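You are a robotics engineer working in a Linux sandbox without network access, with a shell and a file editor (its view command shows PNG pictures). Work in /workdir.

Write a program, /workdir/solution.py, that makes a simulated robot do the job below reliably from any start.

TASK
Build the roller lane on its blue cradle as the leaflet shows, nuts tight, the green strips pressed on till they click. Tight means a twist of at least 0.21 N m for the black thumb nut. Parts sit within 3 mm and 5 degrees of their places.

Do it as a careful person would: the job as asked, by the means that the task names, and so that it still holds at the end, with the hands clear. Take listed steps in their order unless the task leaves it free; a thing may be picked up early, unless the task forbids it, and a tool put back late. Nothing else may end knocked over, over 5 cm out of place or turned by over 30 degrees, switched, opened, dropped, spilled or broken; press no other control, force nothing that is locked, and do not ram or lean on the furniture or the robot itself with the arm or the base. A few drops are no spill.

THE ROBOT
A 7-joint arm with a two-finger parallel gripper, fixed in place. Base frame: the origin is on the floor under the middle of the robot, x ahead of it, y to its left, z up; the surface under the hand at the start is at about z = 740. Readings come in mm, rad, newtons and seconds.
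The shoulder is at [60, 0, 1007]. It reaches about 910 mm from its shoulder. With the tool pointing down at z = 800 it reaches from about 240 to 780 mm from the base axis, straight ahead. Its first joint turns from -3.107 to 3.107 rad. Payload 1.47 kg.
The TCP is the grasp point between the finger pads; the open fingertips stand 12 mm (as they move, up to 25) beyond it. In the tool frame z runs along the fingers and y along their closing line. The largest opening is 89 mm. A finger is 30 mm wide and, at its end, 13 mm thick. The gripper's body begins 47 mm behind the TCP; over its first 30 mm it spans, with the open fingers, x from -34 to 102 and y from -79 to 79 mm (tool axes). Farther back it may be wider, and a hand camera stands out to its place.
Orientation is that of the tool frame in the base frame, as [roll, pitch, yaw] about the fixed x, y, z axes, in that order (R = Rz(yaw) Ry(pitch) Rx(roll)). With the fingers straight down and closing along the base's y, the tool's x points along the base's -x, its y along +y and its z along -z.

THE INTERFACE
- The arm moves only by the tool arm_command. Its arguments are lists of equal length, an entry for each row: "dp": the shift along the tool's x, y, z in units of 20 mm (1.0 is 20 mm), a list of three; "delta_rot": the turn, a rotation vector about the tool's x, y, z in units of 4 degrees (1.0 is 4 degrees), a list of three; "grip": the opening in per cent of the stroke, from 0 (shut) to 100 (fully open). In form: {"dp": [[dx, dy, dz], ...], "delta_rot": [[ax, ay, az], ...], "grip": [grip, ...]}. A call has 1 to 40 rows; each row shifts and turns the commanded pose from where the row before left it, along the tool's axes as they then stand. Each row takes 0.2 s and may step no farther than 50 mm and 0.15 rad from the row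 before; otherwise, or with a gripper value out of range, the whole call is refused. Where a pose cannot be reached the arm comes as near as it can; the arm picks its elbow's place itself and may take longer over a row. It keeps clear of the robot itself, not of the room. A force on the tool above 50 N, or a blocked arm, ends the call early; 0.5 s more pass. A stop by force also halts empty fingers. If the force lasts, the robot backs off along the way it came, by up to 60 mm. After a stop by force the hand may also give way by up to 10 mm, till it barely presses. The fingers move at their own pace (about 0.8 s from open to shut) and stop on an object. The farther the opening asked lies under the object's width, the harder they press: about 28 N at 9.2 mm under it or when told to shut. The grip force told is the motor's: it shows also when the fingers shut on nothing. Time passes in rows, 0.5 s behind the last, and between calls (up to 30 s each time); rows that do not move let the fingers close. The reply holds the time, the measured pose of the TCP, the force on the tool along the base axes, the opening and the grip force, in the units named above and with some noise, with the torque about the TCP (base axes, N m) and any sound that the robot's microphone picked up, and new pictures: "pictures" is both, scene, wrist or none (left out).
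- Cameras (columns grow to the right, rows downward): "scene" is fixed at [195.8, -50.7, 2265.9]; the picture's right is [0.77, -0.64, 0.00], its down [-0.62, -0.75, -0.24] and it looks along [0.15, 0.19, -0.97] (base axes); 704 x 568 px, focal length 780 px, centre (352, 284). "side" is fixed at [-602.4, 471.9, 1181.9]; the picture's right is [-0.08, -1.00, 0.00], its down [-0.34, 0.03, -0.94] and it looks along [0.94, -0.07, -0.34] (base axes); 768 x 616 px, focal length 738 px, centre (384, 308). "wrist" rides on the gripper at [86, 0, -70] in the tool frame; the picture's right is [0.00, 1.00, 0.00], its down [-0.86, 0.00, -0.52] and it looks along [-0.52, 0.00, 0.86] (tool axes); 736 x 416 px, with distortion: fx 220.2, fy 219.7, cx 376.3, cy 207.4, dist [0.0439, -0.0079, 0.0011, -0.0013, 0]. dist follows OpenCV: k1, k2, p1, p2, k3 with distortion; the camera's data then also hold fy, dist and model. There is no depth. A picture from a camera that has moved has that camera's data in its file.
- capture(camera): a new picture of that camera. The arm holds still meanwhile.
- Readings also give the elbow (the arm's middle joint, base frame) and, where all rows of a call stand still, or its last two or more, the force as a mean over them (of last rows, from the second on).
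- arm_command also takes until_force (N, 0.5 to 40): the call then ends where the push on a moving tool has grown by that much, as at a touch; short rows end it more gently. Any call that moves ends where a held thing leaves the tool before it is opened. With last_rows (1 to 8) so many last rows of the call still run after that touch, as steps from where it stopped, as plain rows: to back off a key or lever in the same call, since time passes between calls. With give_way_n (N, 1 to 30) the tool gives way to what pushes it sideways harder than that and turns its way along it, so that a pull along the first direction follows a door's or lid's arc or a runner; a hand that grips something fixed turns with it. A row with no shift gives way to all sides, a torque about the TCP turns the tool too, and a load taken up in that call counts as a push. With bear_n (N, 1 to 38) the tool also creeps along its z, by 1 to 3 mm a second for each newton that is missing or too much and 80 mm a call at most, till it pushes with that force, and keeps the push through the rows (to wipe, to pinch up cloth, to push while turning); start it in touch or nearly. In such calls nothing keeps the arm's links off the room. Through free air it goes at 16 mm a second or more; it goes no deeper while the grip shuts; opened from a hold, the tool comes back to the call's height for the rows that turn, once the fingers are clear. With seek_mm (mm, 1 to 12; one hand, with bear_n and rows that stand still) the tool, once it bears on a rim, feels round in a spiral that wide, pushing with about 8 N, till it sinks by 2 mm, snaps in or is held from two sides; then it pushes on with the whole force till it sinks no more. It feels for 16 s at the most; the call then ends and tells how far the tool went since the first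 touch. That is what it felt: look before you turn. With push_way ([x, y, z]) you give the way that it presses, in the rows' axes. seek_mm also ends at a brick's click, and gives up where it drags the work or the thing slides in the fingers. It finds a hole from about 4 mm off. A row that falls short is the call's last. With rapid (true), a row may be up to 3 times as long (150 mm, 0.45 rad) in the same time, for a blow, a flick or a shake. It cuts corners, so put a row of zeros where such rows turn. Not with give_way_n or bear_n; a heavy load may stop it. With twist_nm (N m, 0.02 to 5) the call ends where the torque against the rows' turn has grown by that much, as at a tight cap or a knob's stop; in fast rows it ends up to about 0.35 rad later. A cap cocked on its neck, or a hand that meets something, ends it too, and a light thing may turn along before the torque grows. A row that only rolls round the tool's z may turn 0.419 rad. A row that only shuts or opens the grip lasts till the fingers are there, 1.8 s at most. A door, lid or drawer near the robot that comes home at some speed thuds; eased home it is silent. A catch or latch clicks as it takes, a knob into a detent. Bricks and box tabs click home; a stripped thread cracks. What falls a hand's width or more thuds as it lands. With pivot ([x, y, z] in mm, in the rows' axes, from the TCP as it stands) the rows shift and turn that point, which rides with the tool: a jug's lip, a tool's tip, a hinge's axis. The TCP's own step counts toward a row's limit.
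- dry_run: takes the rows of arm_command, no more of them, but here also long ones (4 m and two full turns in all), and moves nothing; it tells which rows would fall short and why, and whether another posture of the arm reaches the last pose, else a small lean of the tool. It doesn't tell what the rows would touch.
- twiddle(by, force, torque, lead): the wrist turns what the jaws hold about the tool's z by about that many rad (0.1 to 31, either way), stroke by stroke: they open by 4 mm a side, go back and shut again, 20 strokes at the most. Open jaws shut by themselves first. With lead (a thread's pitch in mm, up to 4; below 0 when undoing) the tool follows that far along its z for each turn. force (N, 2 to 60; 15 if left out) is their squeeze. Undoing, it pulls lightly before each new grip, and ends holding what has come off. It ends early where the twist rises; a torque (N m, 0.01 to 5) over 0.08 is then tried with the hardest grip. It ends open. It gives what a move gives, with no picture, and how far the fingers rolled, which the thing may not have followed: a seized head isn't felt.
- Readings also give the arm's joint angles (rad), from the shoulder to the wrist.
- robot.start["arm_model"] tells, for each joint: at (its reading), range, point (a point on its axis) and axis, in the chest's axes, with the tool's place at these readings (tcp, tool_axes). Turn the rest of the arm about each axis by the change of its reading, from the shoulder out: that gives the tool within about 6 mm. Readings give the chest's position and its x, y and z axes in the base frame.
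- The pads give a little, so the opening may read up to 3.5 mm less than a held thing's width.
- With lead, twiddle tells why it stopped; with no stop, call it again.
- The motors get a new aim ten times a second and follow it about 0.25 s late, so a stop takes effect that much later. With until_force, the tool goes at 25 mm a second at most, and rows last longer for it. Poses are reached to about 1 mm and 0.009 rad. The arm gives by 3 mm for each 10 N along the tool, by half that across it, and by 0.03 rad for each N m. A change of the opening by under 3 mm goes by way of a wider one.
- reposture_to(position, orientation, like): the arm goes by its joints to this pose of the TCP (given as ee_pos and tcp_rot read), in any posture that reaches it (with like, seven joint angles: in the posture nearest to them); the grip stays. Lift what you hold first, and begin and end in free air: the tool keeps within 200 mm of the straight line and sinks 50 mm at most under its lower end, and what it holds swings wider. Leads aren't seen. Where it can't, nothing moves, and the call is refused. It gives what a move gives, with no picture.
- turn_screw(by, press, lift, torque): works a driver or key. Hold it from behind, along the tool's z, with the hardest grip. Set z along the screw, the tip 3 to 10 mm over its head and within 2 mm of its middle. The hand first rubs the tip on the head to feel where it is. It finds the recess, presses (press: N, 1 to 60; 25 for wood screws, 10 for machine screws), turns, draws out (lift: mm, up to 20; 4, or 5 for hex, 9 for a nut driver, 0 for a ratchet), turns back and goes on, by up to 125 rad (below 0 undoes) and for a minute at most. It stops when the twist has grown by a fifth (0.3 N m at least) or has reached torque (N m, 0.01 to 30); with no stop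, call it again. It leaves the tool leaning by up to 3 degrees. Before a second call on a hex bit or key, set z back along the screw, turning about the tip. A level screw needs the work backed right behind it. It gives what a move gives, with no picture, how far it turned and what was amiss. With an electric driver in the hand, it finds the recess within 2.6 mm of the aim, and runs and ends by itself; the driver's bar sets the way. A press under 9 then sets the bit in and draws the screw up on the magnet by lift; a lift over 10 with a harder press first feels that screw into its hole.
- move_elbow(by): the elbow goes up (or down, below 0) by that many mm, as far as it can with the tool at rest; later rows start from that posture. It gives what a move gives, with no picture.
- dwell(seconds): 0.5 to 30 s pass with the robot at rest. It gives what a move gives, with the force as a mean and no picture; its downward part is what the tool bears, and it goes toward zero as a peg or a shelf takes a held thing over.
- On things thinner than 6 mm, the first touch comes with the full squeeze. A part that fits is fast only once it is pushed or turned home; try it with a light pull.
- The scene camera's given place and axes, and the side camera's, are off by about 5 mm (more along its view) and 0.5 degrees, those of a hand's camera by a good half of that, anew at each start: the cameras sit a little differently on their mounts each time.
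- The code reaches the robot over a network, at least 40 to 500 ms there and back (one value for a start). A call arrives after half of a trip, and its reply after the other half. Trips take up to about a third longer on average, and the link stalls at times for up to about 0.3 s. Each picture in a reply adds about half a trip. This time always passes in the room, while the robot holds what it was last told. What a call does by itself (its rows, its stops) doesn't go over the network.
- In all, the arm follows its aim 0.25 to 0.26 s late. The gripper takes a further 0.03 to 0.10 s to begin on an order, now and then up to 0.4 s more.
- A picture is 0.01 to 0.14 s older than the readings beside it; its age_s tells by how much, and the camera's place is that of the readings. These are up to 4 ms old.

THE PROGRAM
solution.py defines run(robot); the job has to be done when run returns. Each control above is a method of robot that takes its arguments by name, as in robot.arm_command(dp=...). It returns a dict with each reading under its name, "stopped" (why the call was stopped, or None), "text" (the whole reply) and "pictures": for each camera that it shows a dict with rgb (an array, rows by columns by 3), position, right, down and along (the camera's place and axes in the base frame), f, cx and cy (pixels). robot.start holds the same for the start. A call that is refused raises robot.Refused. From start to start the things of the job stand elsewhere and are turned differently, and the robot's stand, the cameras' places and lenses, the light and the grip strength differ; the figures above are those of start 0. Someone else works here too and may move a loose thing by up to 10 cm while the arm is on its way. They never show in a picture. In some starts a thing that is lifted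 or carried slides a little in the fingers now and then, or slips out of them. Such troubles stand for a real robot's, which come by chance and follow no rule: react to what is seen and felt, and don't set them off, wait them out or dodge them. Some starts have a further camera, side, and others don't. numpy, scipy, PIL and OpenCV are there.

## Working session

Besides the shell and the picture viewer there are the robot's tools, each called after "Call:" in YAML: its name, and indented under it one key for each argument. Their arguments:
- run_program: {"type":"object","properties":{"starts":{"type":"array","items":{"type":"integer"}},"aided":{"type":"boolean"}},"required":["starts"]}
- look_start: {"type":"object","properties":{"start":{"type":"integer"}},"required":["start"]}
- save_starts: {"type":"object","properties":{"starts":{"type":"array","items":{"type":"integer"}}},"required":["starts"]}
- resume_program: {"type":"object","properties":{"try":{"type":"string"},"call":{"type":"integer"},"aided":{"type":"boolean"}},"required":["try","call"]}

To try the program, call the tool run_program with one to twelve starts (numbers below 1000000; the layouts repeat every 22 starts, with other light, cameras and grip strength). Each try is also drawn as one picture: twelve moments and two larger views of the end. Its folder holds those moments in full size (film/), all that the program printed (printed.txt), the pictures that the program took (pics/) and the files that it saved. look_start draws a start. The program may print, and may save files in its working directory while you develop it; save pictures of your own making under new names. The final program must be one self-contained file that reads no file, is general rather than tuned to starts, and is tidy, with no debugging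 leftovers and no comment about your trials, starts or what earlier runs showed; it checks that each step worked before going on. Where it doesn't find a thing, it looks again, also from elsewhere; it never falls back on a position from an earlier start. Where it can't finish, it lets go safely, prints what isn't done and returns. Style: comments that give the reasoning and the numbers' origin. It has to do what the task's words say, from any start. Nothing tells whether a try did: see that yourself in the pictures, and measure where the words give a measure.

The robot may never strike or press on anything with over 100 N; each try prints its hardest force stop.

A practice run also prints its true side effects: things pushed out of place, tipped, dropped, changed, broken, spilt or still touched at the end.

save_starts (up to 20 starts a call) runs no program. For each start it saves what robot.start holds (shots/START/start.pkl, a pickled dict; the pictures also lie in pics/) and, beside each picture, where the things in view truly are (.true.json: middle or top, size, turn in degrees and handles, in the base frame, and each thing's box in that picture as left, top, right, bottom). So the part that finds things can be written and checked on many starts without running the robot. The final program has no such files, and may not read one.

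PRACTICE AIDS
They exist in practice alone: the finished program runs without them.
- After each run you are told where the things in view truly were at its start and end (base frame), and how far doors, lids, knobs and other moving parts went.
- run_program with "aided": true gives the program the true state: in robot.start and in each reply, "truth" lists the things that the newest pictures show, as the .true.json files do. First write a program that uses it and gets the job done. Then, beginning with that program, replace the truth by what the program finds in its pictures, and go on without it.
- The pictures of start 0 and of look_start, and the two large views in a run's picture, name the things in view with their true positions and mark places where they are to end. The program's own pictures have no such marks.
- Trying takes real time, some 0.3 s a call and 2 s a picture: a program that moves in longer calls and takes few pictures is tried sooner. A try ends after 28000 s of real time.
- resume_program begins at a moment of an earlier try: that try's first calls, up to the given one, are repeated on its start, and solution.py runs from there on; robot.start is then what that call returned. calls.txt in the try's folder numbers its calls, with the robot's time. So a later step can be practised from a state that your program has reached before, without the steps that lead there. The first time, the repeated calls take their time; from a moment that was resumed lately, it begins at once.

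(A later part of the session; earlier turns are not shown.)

```bash
cd /workdir && cat src/10_geom.py src/20_parts.py; grep -n "red roller" runs/032_start268/log.txt | head -20; sed -n 1,30p runs/032_start268/log.txt; ls runs/032_start268 | head -50
```

```text
# ---------------------------------------------------------------- geometry
# Lengths are in mm, and a pose is a 4 x 4 matrix in the base frame unless said otherwise.

UP = np.array([0.0, 0.0, 1.0])
BENCH = 740.0                       # height of the bench top, from the task


def frame(p=(0, 0, 0), R=None):
    T = np.eye(4)
    T[:3, 3] = p
    if R is not None:
        T[:3, :3] = R
    return T


def spin(axis, degrees):
    """A turn about the x, y or z axis (0, 1, 2)."""
    return frame(R=Rotation.from_rotvec(np.eye(3)[axis] * np.radians(degrees)).as_matrix())


def shift(x=0.0, y=0.0, z=0.0):
    return frame((x, y, z))


def lifted(T, dz):
    return shift(z=dz) @ T


def apply(T, points):
    return np.asarray(points, float) @ T[:3, :3].T + T[:3, 3]


def unit(v):
    v = np.asarray(v, float)
    return v / np.maximum(np.linalg.norm(v, axis=-1, keepdims=True), 1e-9)


def nudged(T, d):
    """T shifted by d[:3] and turned by d[3:] (rad), both in its own axes."""
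    return T @ frame(d[:3], Rotation.from_rotvec(d[3:]).as_matrix())


def heading(v):
    return np.degrees(np.arctan2(v[1], v[0]))


def distance(A, B):
    return np.linalg.norm(A[:3, 3] - B[:3, 3])


def angle_between(A, B):
    return np.degrees(Rotation.from_matrix(A[:3, :3].T @ B[:3, :3]).magnitude())


def ramp(x, lo, hi):
    return np.clip((x - lo) / (hi - lo), 0, 1)


class Shape:
    """A thing made of boxes and cylinders, with points sampled along its edges.

    A box is (x0, x1, y0, y1, z0, z1), a cylinder (axis, centre, radius, from, to) and a hole the
    rim (centre, radius) in a face that looks up.  The first `painted` solids, boxes before
    cylinders, have the thing's colour; only their outline is sought by colour.  A thing of two
    colours has a second coat: the same solids, with the others painted."""

    def __init__(self, colour=None, boxes=(), cylinders=(), holes=(), painted=None, step=4.0, coat=None):
        self.colour, self.step, self.coats = colour, step, [self, coat] if coat else [self]
        self.boxes = [np.array(b, float).reshape(3, 2) for b in boxes]
        self.cylinders = [(a, np.array(c, float), r, lo, hi) for a, c, r, lo, hi in cylinders]
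        count = len(self.boxes) + len(self.cylinders)
        self.painted = np.arange(count + 1) < (count if painted is None else painted)
        self.painted[-1] = True                       # holes carry the index -1
        self.planes, self.corners, rows, flanks = [], [], [], []
        eye = np.eye(3)
        # An edge row holds a point, its tangent, the normals of its two faces and its solid.
        for k, b in enumerate(self.boxes):
            self.planes.append((np.vstack([-eye, eye]), np.r_[-b[:, 0], b[:, 1]]))
            self.corners.append(np.array(list(itertools.product(*b))))
            for a, i, j in itertools.product(range(3), (0, 1), (0, 1)):
                u, v = (a + 1) % 3, (a + 2) % 3
                rest = np.r_[eye[a], eye[u] * (2 * i - 1), eye[v] * (2 * j - 1), k]
                corner = eye[u] * b[u, i] + eye[v] * b[v, j]
                rows += [np.concatenate([corner + eye[a] * s, rest]) for s in self._along(*b[a])]
        for k, (a, c, r, lo, hi) in enumerate(self.cylinders, len(self.boxes)):
            ring = self._ring(a, 16)
            self.planes.append((np.vstack([ring, -eye[a], eye[a]]), np.r_[ring @ c + 0.98 * r, -lo, hi]))
            self.corners.append(np.vstack([c + r * ring + eye[a] * s for s in (lo, hi)]))
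            flanks += [c + r * ring[::2] + eye[a] * s for s in self._along(lo, hi)]
            for n, (s, sign) in itertools.product(self._ring(a, 32 if r > 6 else 12), ((lo, -1), (hi, 1))):
                rows.append(np.r_[c + r * n + eye[a] * s, np.cross(eye[a], n), n, sign * eye[a], k])
        for c, r in holes:
            rows += [np.r_[c + r * n, np.cross(UP, n), -n, UP, -1] for n in self._ring(2, 16)]
        rows = np.array(rows)
        # An edge that lies in or on another solid of the thing is only a seam.
        seam = np.zeros(len(rows), bool)
        for k, (n, d) in enumerate(self.planes):
            seam |= (rows[:, :3] @ n.T <= d + 0.05).all(1) & (rows[:, 12] != k) & (rows[:, 12] >= 0)
        self.edges = rows[~seam]
        self.hull = np.vstack(self.corners)
        self.skin = np.vstack([self.edges[:, :3], self.hull] + flanks)
        self.lo, self.hi = self.hull.min(0), self.hull.max(0)
        self.middle, self.radius = (self.lo + self.hi) / 2, np.linalg.norm(self.hi - self.lo) / 2

    def _along(self, lo, hi):
        n = int((hi - lo) / self.step + 0.37)
        return lo + (np.arange(n) + 0.5) * (hi - lo) / max(n, 1)

    @staticmethod
    def _ring(axis, n):
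        t = (np.arange(n) + 0.5) * 2 * np.pi / n
        return np.roll(np.c_[np.zeros(n), np.cos(t), np.sin(t)], axis, axis=1)

    def spans(self, T, height):
        """Whether the first solid, with the thing at T, reaches through the level plane at that height."""
        zs = apply(T, self.corners[0])[:, 2]
        return zs.min() < height < zs.max()

    def gap(self, points, most):
        """About how far the nearest of the points is from the thing (below 0: inside), up to `most`."""
        points = points[((points > self.lo - most) & (points < self.hi + most)).all(1)]
        return min((points @ n.T - d).max(1).min(initial=most) for n, d in self.planes) if len(points) else most

    def hides(self, eye, points, margin=0.0):
        """Which points the thing hides from the eye (all in the thing's frame)."""
        hidden = np.zeros(len(points), bool)
        ray = points - eye
        reach = 1 - 0.3 / np.linalg.norm(ray, axis=1)
        for n, d in self.planes:
            speed = ray @ n.T
            speed[np.abs(speed) < 1e-9] = 1e-9
            t = (d + margin - 0.02 - n @ eye) / speed
            enter = np.where(speed < 0, t, 0.0).max(1)
            leave = np.where(speed > 0, t, 1.0).min(1)
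            hidden |= enter < np.minimum(leave, reach)
        return hidden

    def seen_edges(self, eye):
        """Edge points in sight of the eye: place, tangent, way out, and whether on the painted outline."""
        e = self.edges
        to_eye = eye - e[:, :3]
        a, b = (e[:, 6:9] * to_eye).sum(1) > 0, (e[:, 9:12] * to_eye).sum(1) > 0
        rows = [np.c_[e[:, :6], e[:, 6:9] + e[:, 9:12], (a ^ b) & self.painted[e[:, 12].astype(int)]][a | b]]
        for k, (axis, c, r, lo, hi) in enumerate(self.cylinders, len(self.boxes)):
            t = np.eye(3)[axis]
            w = (eye - c) * (1 - t)
            cos = r / max(np.linalg.norm(w), r)
            for side in (-1, 1):
                n = cos * unit(w) + side * np.sqrt(1 - cos * cos) * np.cross(t, unit(w))
                rows += [np.concatenate([c + r * n + t * s, t, n, [self.painted[k]]]) for s in self._along(lo, hi)]
        e = np.vstack(rows)
        e = e[~self.hides(eye, e[:, :3])]
        return e[:, :3], e[:, 3:6], e[:, 6:9], e[:, 9] > 0


def gap(a, A, b, B, most=20.0):
    """The room between shape a at pose A and shape b at pose B, up to `most`."""
    D = inv(B) @ A
    if np.linalg.norm(apply(D, a.middle) - b.middle) > a.radius + b.radius + most:
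        return most
    return min(b.gap(apply(D, a.skin), most), a.gap(apply(inv(D), b.skin), most))


# ---------------------------------------------------------------- the kit
# All sizes were measured in close pictures of the hand camera.

def mirrored(boxes):
    """The boxes together with their mirror images across y = 0."""
    return list(boxes) + [(x0, x1, -y1, -y0, z0, z1) for x0, x1, y0, y1, z0, z1 in boxes]


# The cradle's frame lies on the bench midway between the four studs, with x toward the pocket.
STUDS = [(-100, -79), (100, 79), (100, -79), (-100, 79)]
CRADLE = Shape("blue",
               boxes=[(-116, -84, -96, 96, 0, 16), (84, 116, -96, 96, 0, 16),
                      (170.7, 186.5, -33.4, 33.4, 7.5, 28.5)]
               + mirrored([(-84, 84, 14, 36, 0, 14), (116, 190, 14, 36, 0, 7.5)]),
               cylinders=[(2, (x, y, 0), 4, 16, 35) for x, y in STUDS], painted=7)

# A rail's frame lies under its flange, midway between the two holes.
SLOTS = np.arange(-140, 141, 40)
TEETH = np.r_[-160, (SLOTS[:, None] + (-3.5, 3.5)).ravel(), 160].reshape(-1, 2)
RAIL = Shape("pale",
             boxes=[(-160, 160, -31, 15, 0, 3), (-160, 160, -31, -28, 0, 18)]
             + [(x0, x1, -31, -28, 18, 34) for x0, x1 in TEETH],
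             holes=[((x, 0, 3), 4.6) for x in (-100, 100)])

ROLLER = [(0, (0, 0, 0), r, -half, half) for r, half in ((11, 43), (4.6, 47), (3, 56))]   # body, hub, axle
WHITE_ROLLER = Shape("pale", cylinders=ROLLER, painted=1, step=3)
RED_ROLLER = Shape("red", cylinders=ROLLER, painted=1, step=3)
NUT_HEAD, NUT_STEM = (2, (0, 0, 0), 15, 30, 44), (2, (0, 0, 0), 9.5, 0, 30)
NUT = Shape("dark", cylinders=[NUT_HEAD, NUT_STEM], painted=1, step=3,
            coat=Shape("brass", cylinders=[NUT_STEM, NUT_HEAD], painted=1, step=3))
STRIP = Shape("green", boxes=[(-160, 160, -5, 5, 0, 22)])
# The stop is a plate of 84 x 14 x 42 on a tongue.  Its rounded edges take 0.7 mm off its outline.
STOP = Shape("yellow", boxes=[(-41.3, 41.3, -6.3, 6.3, 24, 65.3), (-30, 30, -5, 5, 0, 24)])

# Things that are only to be kept clear of.
HOLDER = Shape(boxes=[(-45, 45, -25, 25, -9, 0), (-38, 38, -11, 11, 0, 15)])      # in the stop's frame
TRAY = Shape("tan", boxes=[(-95, 95, -135, 135, 0, 9)]
             + mirrored([(-95, 95, y - 2, y + 2, 9, 26.6) for y in (22, 122)]))
LEAFLET = Shape("pale", boxes=[(-210, 210, 0, 300, -3, 0)], step=8)
LEAFLET_LEAN = spin(0, 62)
10:       red roller [-424.9  211.5   10.9] y19.9 p-0.0 r-0.0
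11:       red roller [-444.3   99.3   10.9] y10.9 p-0.0 r-0.0
307:1661 #974 p195 ==== STEP 11 red roller
308:1661 #974 p195 PICK red roller [-444.3   99.3   10.9] y10.9 p-0.0 r-0.0
309:1673 #982 p198   measure 3 red roller [-445.1   98.5   11. ] y10.9 p-0.1 r-0.0 m0.86 moved 1.1 
311:1673 #982 p198   plan red roller [12.6  0.  21.6] dir [-0.5, -0.0, -0.87] 34 cost 3.4 roll -44 0.5s
312:1680 #986 p199   follow 1 red roller [-445.1   98.2   11. ] y10.4 p-0.1 r-0.0 m0.89 moved 0.3 
313:1680 #986 p199   measure 4 red roller [-445.1   98.4   10.9] y10.9 p-0.0 r-0.0 m0.87 moved 0.1 
320:1721 #1009 p203   measure 3 red roller [21.9 -3.9 36.9] y-92.0 p0.0 r-0.0 m0.79 moved 0.7 
363:1902 #1123 p230 ==== STEP 14 red roller
364:1902 #1123 p230 PICK red roller [-424.9  211.5   10.9] y19.9 p-0.0 r-0.0
365:1914 #1131 p233   measure 3 red roller [-422.6  210.7   11. ] y20.1 p-0.1 r-0.0 m0.94 moved 2.5 
366:1914 #1131 p233   plan red roller None 1.3s
367:1914 #1131 p233 PICK red roller [-422.6  210.7   11. ] y20.1 p-0.1 r-0.0
368:1924 #1139 p236   measure 3 red roller [-422.7  210.6   10.9] y20.2 p-0.1 r-0.0 m0.95 moved 0.3 
369:1924 #1139 p236   plan red roller None 3.8s
370:1924 #1139 p236 DRAG red roller [-422.7  210.6   10.9] y20.2 p-0.1 r-0.0
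371:Part 14 (red roller): there is no way to get at the red roller.
373:1961 #1145 p239 ==== STEP 14 red roller
374:1961 #1145 p239 PICK red roller [-422.7  210.6   10.9] y20.2 p-0.1 r-0.0
55 #27 p12 discover 11 False 27s missing {}
       cradle [ 2.1 -2.1  0.2] y-0.0 p-0.1 r-0.0
       rail [ 31.1 250.4   0.1] y-4.5 p-0.4 r3.5
       rail [ 37.7 154.8   0.1] y-4.6 p-0.2 r0.2
       leaflet [ 17.7 302.3   6.1] y-0.3 p-0.3 r60.3
       guide strip [476.   96.2  -0.7] y101.1 p-0.0 r0.0
       guide strip [411.8  79.6  -2.2] y88.4 p-0.1 r-7.8
       end stop [329.4 123.6   8.5] y67.0 p-0.0 r0.0
       holder [329.4 123.6   8.5] y67.0 p-0.0 r0.0
       red roller [-424.9  211.5   10.9] y19.9 p-0.0 r-0.0
       red roller [-444.3   99.3   10.9] y10.9 p-0.0 r-0.0
       white roller [-304.4  258.9   11.2] y126.0 p0.0 r0.0
       white roller [-163.8   -3.7   10.8] y115.5 p0.0 r0.0
       white roller [-433.2  -59.    11.5] y101.8 p-0.0 r0.0
       white roller [-299.7 -105.7   11. ] y172.5 p0.1 r0.0
       white roller [-274.7   18.1   19.3] y168.3 p-1.4 r-0.1
       white roller [-362.5   -8.8   22.9] y90.0 p0.1 r0.0
       thumb nut [359.6 -25.5  -0.6] y0.0 p-0.0 r-0.0
       thumb nut [291.7 289.   -0.6] y0.0 p-0.0 r-0.0
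       thumb nut [255.5 -42.2  -0.5] y0.0 p-0.0 r-0.0
       thumb nut [232.4  43.7  -0.4] y0.0 p-0.0 r-0.0
       tray [-293.3   63.2    0.4] y-0.0 p-0.1 r0.1
55 #27 p12 mount [0.1 2.4 2.3] [0.07, -0.01, 0.05] [0.24, -0.42]
55 #27 p12 ==== STEP 1 rail
55 #27 p12 PICK white roller [-163.8   -3.7   10.8] y115.5 p0.0 r0.0
96 #35 p15   measure 3 white roller [-162.2   -3.8   10.9] y115.4 p0.0 r0.0 m0.78 moved 1.6 
101 #39 p16   follow 1 white roller [-160.6   -6.9   11. ] y115.3 p0.0 r0.0 m0.94 moved 3.5 
101 #39 p16   measure 4 white roller [-162.1   -3.9   11.3] y115.3 p0.1 r0.0 m0.81 moved 0.4 
109 #44 p16   feel False [-163.    -3.8   32.3] y115.5 p-0.0 r0.1 F [0.1, -0.5, -1.2] M [0.0, 0.01, 0.01]
109 #44 p16 PUT DOWN [550.  15.  11.] y90.0 p-0.0 r-0.0
cal.pkl
calls.txt
film
film.png
log.txt
meta.pkl
moves.txt
pics
printed.txt
solution.py
state_1009.pkl
state_1042.pkl
state_1087.pkl
state_1123.pkl
state_1145.pkl
state_1167.pkl
state_1202.pkl
state_1224.pkl
state_1259.pkl
state_1281.pkl
state_1303.pkl
state_131.pkl
state_1325.pkl
state_1347.pkl
state_1369.pkl
state_1391.pkl
state_207.pkl
state_27.pkl
state_282.pkl
state_366.pkl
state_446.pkl
state_480.pkl
state_513.pkl
state_550.pkl
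state_586.pkl
state_638.pkl
state_674.pkl
state_726.pkl
state_759.pkl
state_795.pkl
state_829.pkl
state_866.pkl
state_902.pkl
state_93.pkl
state_938.pkl
state_974.pkl
```

View /workdir/runs/032_start268/film.png

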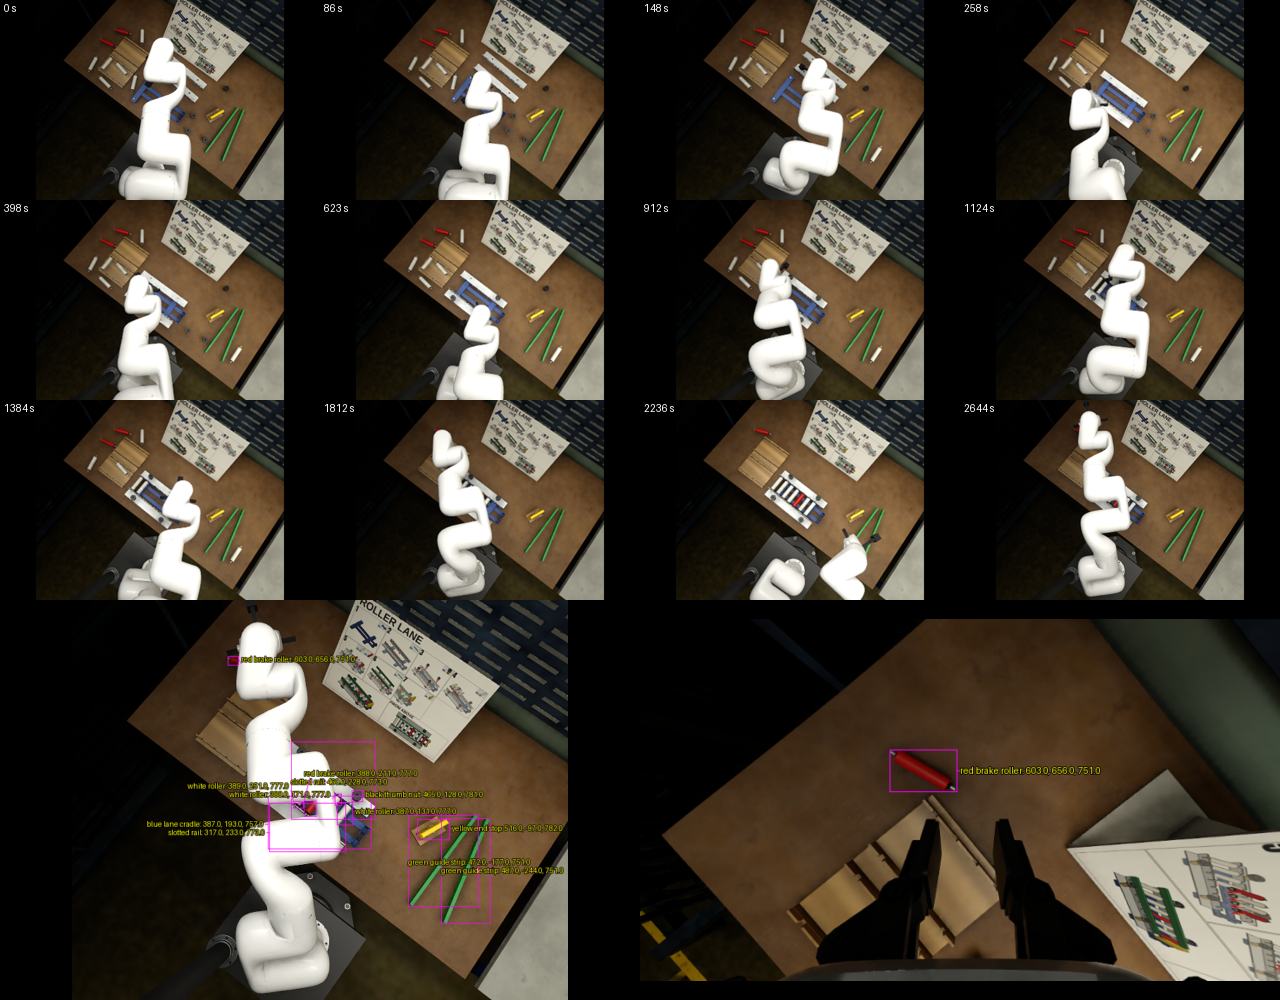

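```bash
cd /workdir && sed -n 523,550p runs/032_start268/moves.txt | cut -c1-260; grep -n "Part\|STEP 9\|PUT DOWN" runs/032_start268/log.txt | sed -n 1,45p
```

```text
985.1 #523 arm_ n=8  p=[321.0, 662.1, 814.2] F=[0.6, -0.5, -0.7] M=[-0.01, -0.02, 0.02] w=33.6 q3=-0.14 q7=0.93 
987.4 #524 arm_ n=8 {'until_force': 6} p=[319.4, 661.5, 797.2] F=[-0.5, 0.5, -0.4] M=[0.03, 0.01, 0.01] w=33.6 q3=-0.14 q7=0.93 
987.4 #525 capture 91
989.0 #526 arm_ n=1  p=[319.4, 660.8, 791.0] F=[0.5, 0.3, -0.2] M=[0.0, -0.01, 0.0] w=33.6 q3=-0.14 q7=0.93 
989.9 #527 arm_ n=1  p=[319.5, 662.5, 790.8] F=[1.3, -1.0, -0.1] M=[0.01, 0.0, -0.02] w=33.6 q3=-0.14 q7=0.93 
992.4 #528 arm_ n=9 {'until_force': 6} p=[319.4, 662.9, 768.2] F=[0.0, 0.1, -0.5] M=[-0.01, -0.01, -0.05] w=33.6 q3=-0.14 q7=0.93 
993.7 #529 arm_ n=1  p=[319.4, 663.0, 768.4] F=[-0.5, -0.7, 0.4] M=[0.01, 0.01, 0.01] w=21.7 q3=-0.14 q7=0.93 
995.4 #530 arm_ n=5 {'until_force': 9} p=[320.0, 663.2, 788.8] F=[-0.6, -0.8, -0.3] M=[-0.01, 0.05, 0.01] w=21.7 q3=-0.14 q7=0.93 
997.0 #531 arm_ n=3  p=[319.5, 662.5, 846.8] F=[0.9, -0.6, -0.7] M=[-0.02, 0.0, 0.03] w=21.7 q3=-0.13 q7=0.94 
998.2 #532 arm_ n=3  p=[342.3, 661.8, 846.1] F=[-0.4, 1.2, -1.4] M=[-0.03, -0.01, 0.01] w=21.7 q3=-0.09 q7=0.93 ['out of reach, approached as far as the arm can: row 2 (row 2: the arm is stretched; short by 20.0 mm and 0.0 r']
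999.3 #533 arm_ n=5  p=[341.1, 660.8, 856.8] F=[0.6, -0.4, -1.1] M=[-0.02, 0.01, 0.0] w=21.7 q3=-0.08 q7=0.94 ['out of reach, approached as far as the arm can: row 2 (row 2: the arm is stretched; short by 6.0 mm and 0.0 ra']
1000.4 #534 arm_ n=2  p=[320.5, 661.9, 820.1] F=[-1.4, -0.4, -0.4] M=[0.0, 0.0, -0.02] w=21.7 q3=-0.00 q7=0.98 
1003.5 #535 arm_ n=12 {'until_force': 6} p=[319.6, 662.6, 788.8] F=[-0.4, 0.3, -0.4] M=[0.01, 0.0, 0.02] w=21.7 q3=0.00 q7=0.98 
1003.5 #536 capture 92
1005.0 #537 arm_ n=1  p=[320.3, 662.5, 784.5] F=[0.0, 0.0, -0.9] M=[0.02, -0.02, -0.02] w=21.7 q3=0.00 q7=0.98 
1005.9 #538 arm_ n=1  p=[319.4, 661.6, 784.0] F=[0.0, 0.4, -0.5] M=[0.0, 0.0, 0.0] w=21.7 q3=0.00 q7=0.98 
1006.8 #539 arm_ n=1  p=[319.5, 661.5, 783.8] F=[-0.4, 0.0, -0.7] M=[0.02, -0.01, 0.03] w=21.7 q3=0.00 q7=0.98 
1007.6 #540 arm_ n=1  p=[319.9, 662.3, 783.4] F=[-0.2, 0.5, -1.5] M=[0.02, 0.01, 0.0] w=21.7 q3=0.00 q7=0.98 
1010.9 #541 arm_ n=12 {'until_force': 4} p=[319.9, 662.9, 768.1] F=[-0.6, 0.0, 1.5] M=[0.0, 0.0, 0.0] w=21.7 q3=0.00 q7=0.98 ['stopped in row 12: the force on the tool changed by as much as was asked; the commanded pose now lies on the r']
1011.9 #542 arm_ n=1  p=[319.9, 662.8, 767.9] F=[0.7, -0.9, 0.4] M=[-0.01, 0.0, 0.0] w=27.6 q3=0.00 q7=0.98 
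1013.4 #543 arm_ n=4  p=[319.8, 662.5, 797.1] F=[0.2, 0.1, -0.4] M=[-0.04, 0.0, 0.0] w=27.6 q3=0.00 q7=0.98 
1014.5 #544 arm_ n=1  p=[319.7, 662.4, 814.0] F=[0.4, -0.8, 0.3] M=[-0.01, 0.0, 0.01] w=27.6 q3=0.00 q7=0.98 
1017.5 #545 arm_ n=12  p=[428.5, 216.9, 898.9] F=[-1.3, -1.0, -0.7] M=[0.03, -0.02, 0.01] w=27.6 q3=-0.05 q7=-0.01 
1017.5 #546 capture 93
1019.6 #547 arm_ n=4  p=[339.1, 256.7, 905.1] F=[-0.4, 0.9, -0.1] M=[0.0, -0.01, -0.01] w=27.6 q3=0.06 q7=0.20 
1019.6 #548 capture 94
1021.6 #549 arm_ n=5  p=[419.5, 118.3, 906.2] F=[1.4, 0.5, -0.2] M=[-0.02, 0.04, -0.03] w=27.6 q3=-0.23 q7=-0.16 
1021.6 #550 capture 95
30:109 #44 p16 PUT DOWN [550.  15.  11.] y90.0 p-0.0 r-0.0
144:970 #513 p87 ==== STEP 9 white roller
151:Part 9 (white roller): a move ended early (it fell short).
152:999 #533 p91 PUT DOWN [-431.8  -59.7   11.3] y102.3 p0.0 r0.0
157:1022 #550 p95 ==== STEP 9 white roller
164:Part 9 (white roller): a move ended early (it fell short).
165:1052 #569 p99 PUT DOWN [-432.7  -59.7   11.4] y102.4 p0.0 r0.0
170:1075 #586 p103 ==== STEP 9 white roller
177:Part 9 (white roller): a move ended early (it fell short).
178:1105 #608 p107 PUT DOWN [-433.5  -60.9   11.3] y102.3 p0.0 r0.0
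186:1147 #638 p117 ==== STEP 9 white roller
195:Part 9 (white roller): a move ended early (it fell short).
196:1183 #659 p121 PUT DOWN [-434.7  -61.8   11.4] y102.5 p0.0 r0.0
201:1205 #674 p125 ==== STEP 9 white roller
208:Part 9 (white roller): a move ended early (it fell short).
209:1238 #696 p129 PUT DOWN [-436.   -60.5   11.3] y102.5 p0.0 r0.0
217:1280 #726 p139 ==== STEP 9 white roller
224:Part 9 (white roller): a move ended early (it fell short).
225:1310 #745 p143 PUT DOWN [-436.9  -60.5   11.3] y102.4 p0.0 r0.0
230:1331 #759 p147 ==== STEP 9 white roller
237:Part 9 (white roller): a move ended early (it fell short).
238:1364 #780 p151 PUT DOWN [-437.7  -60.3   11.3] y102.5 p0.0 r0.0
243:1384 #795 p155 ==== STEP 9 white roller
250:Part 9 (white roller): a move ended early (it fell short).
251:1416 #814 p159 PUT DOWN [-438.   -61.4   11.3] y102.6 p0.1 r0.0
256:1437 #829 p163 ==== STEP 9 white roller
263:Part 9 (white roller): a move ended early (it fell short).
264:1466 #850 p167 PUT DOWN [-438.6  -59.9   11.3] y102.7 p0.0 r0.0
269:1488 #866 p171 ==== STEP 9 white roller
276:Part 9 (white roller): a move ended early (it fell short).
277:1518 #888 p175 PUT DOWN [-439.2  -59.9   11.4] y102.6 p0.0 r0.0
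282:1539 #902 p179 ==== STEP 9 white roller
346:1824 #1069 p218 PUT DOWN [215. 135.  11.] y90.0 p-0.0 r-0.0
350:Part 13 (white roller): the white roller had to be laid down and taken anew.
371:Part 14 (red roller): there is no way to get at the red roller.
381:Part 14 (red roller): there is no way to get at the red roller.
391:Part 14 (red roller): there is no way to get at the red roller.
404:Part 14 (red roller): there is no way to get at the red roller.
414:Part 14 (red roller): there is no way to get at the red roller.
428:Part 14 (red roller): there is no way to get at the red roller.
438:Part 14 (red roller): there is no way to get at the red roller.
448:Part 14 (red roller): there is no way to get at the red roller.
458:Part 14 (red roller): there is no way to get at the red roller.
468:Part 14 (red roller): there is no way to get at the red roller.
478:Part 14 (red roller): there is no way to get at the red roller.
```

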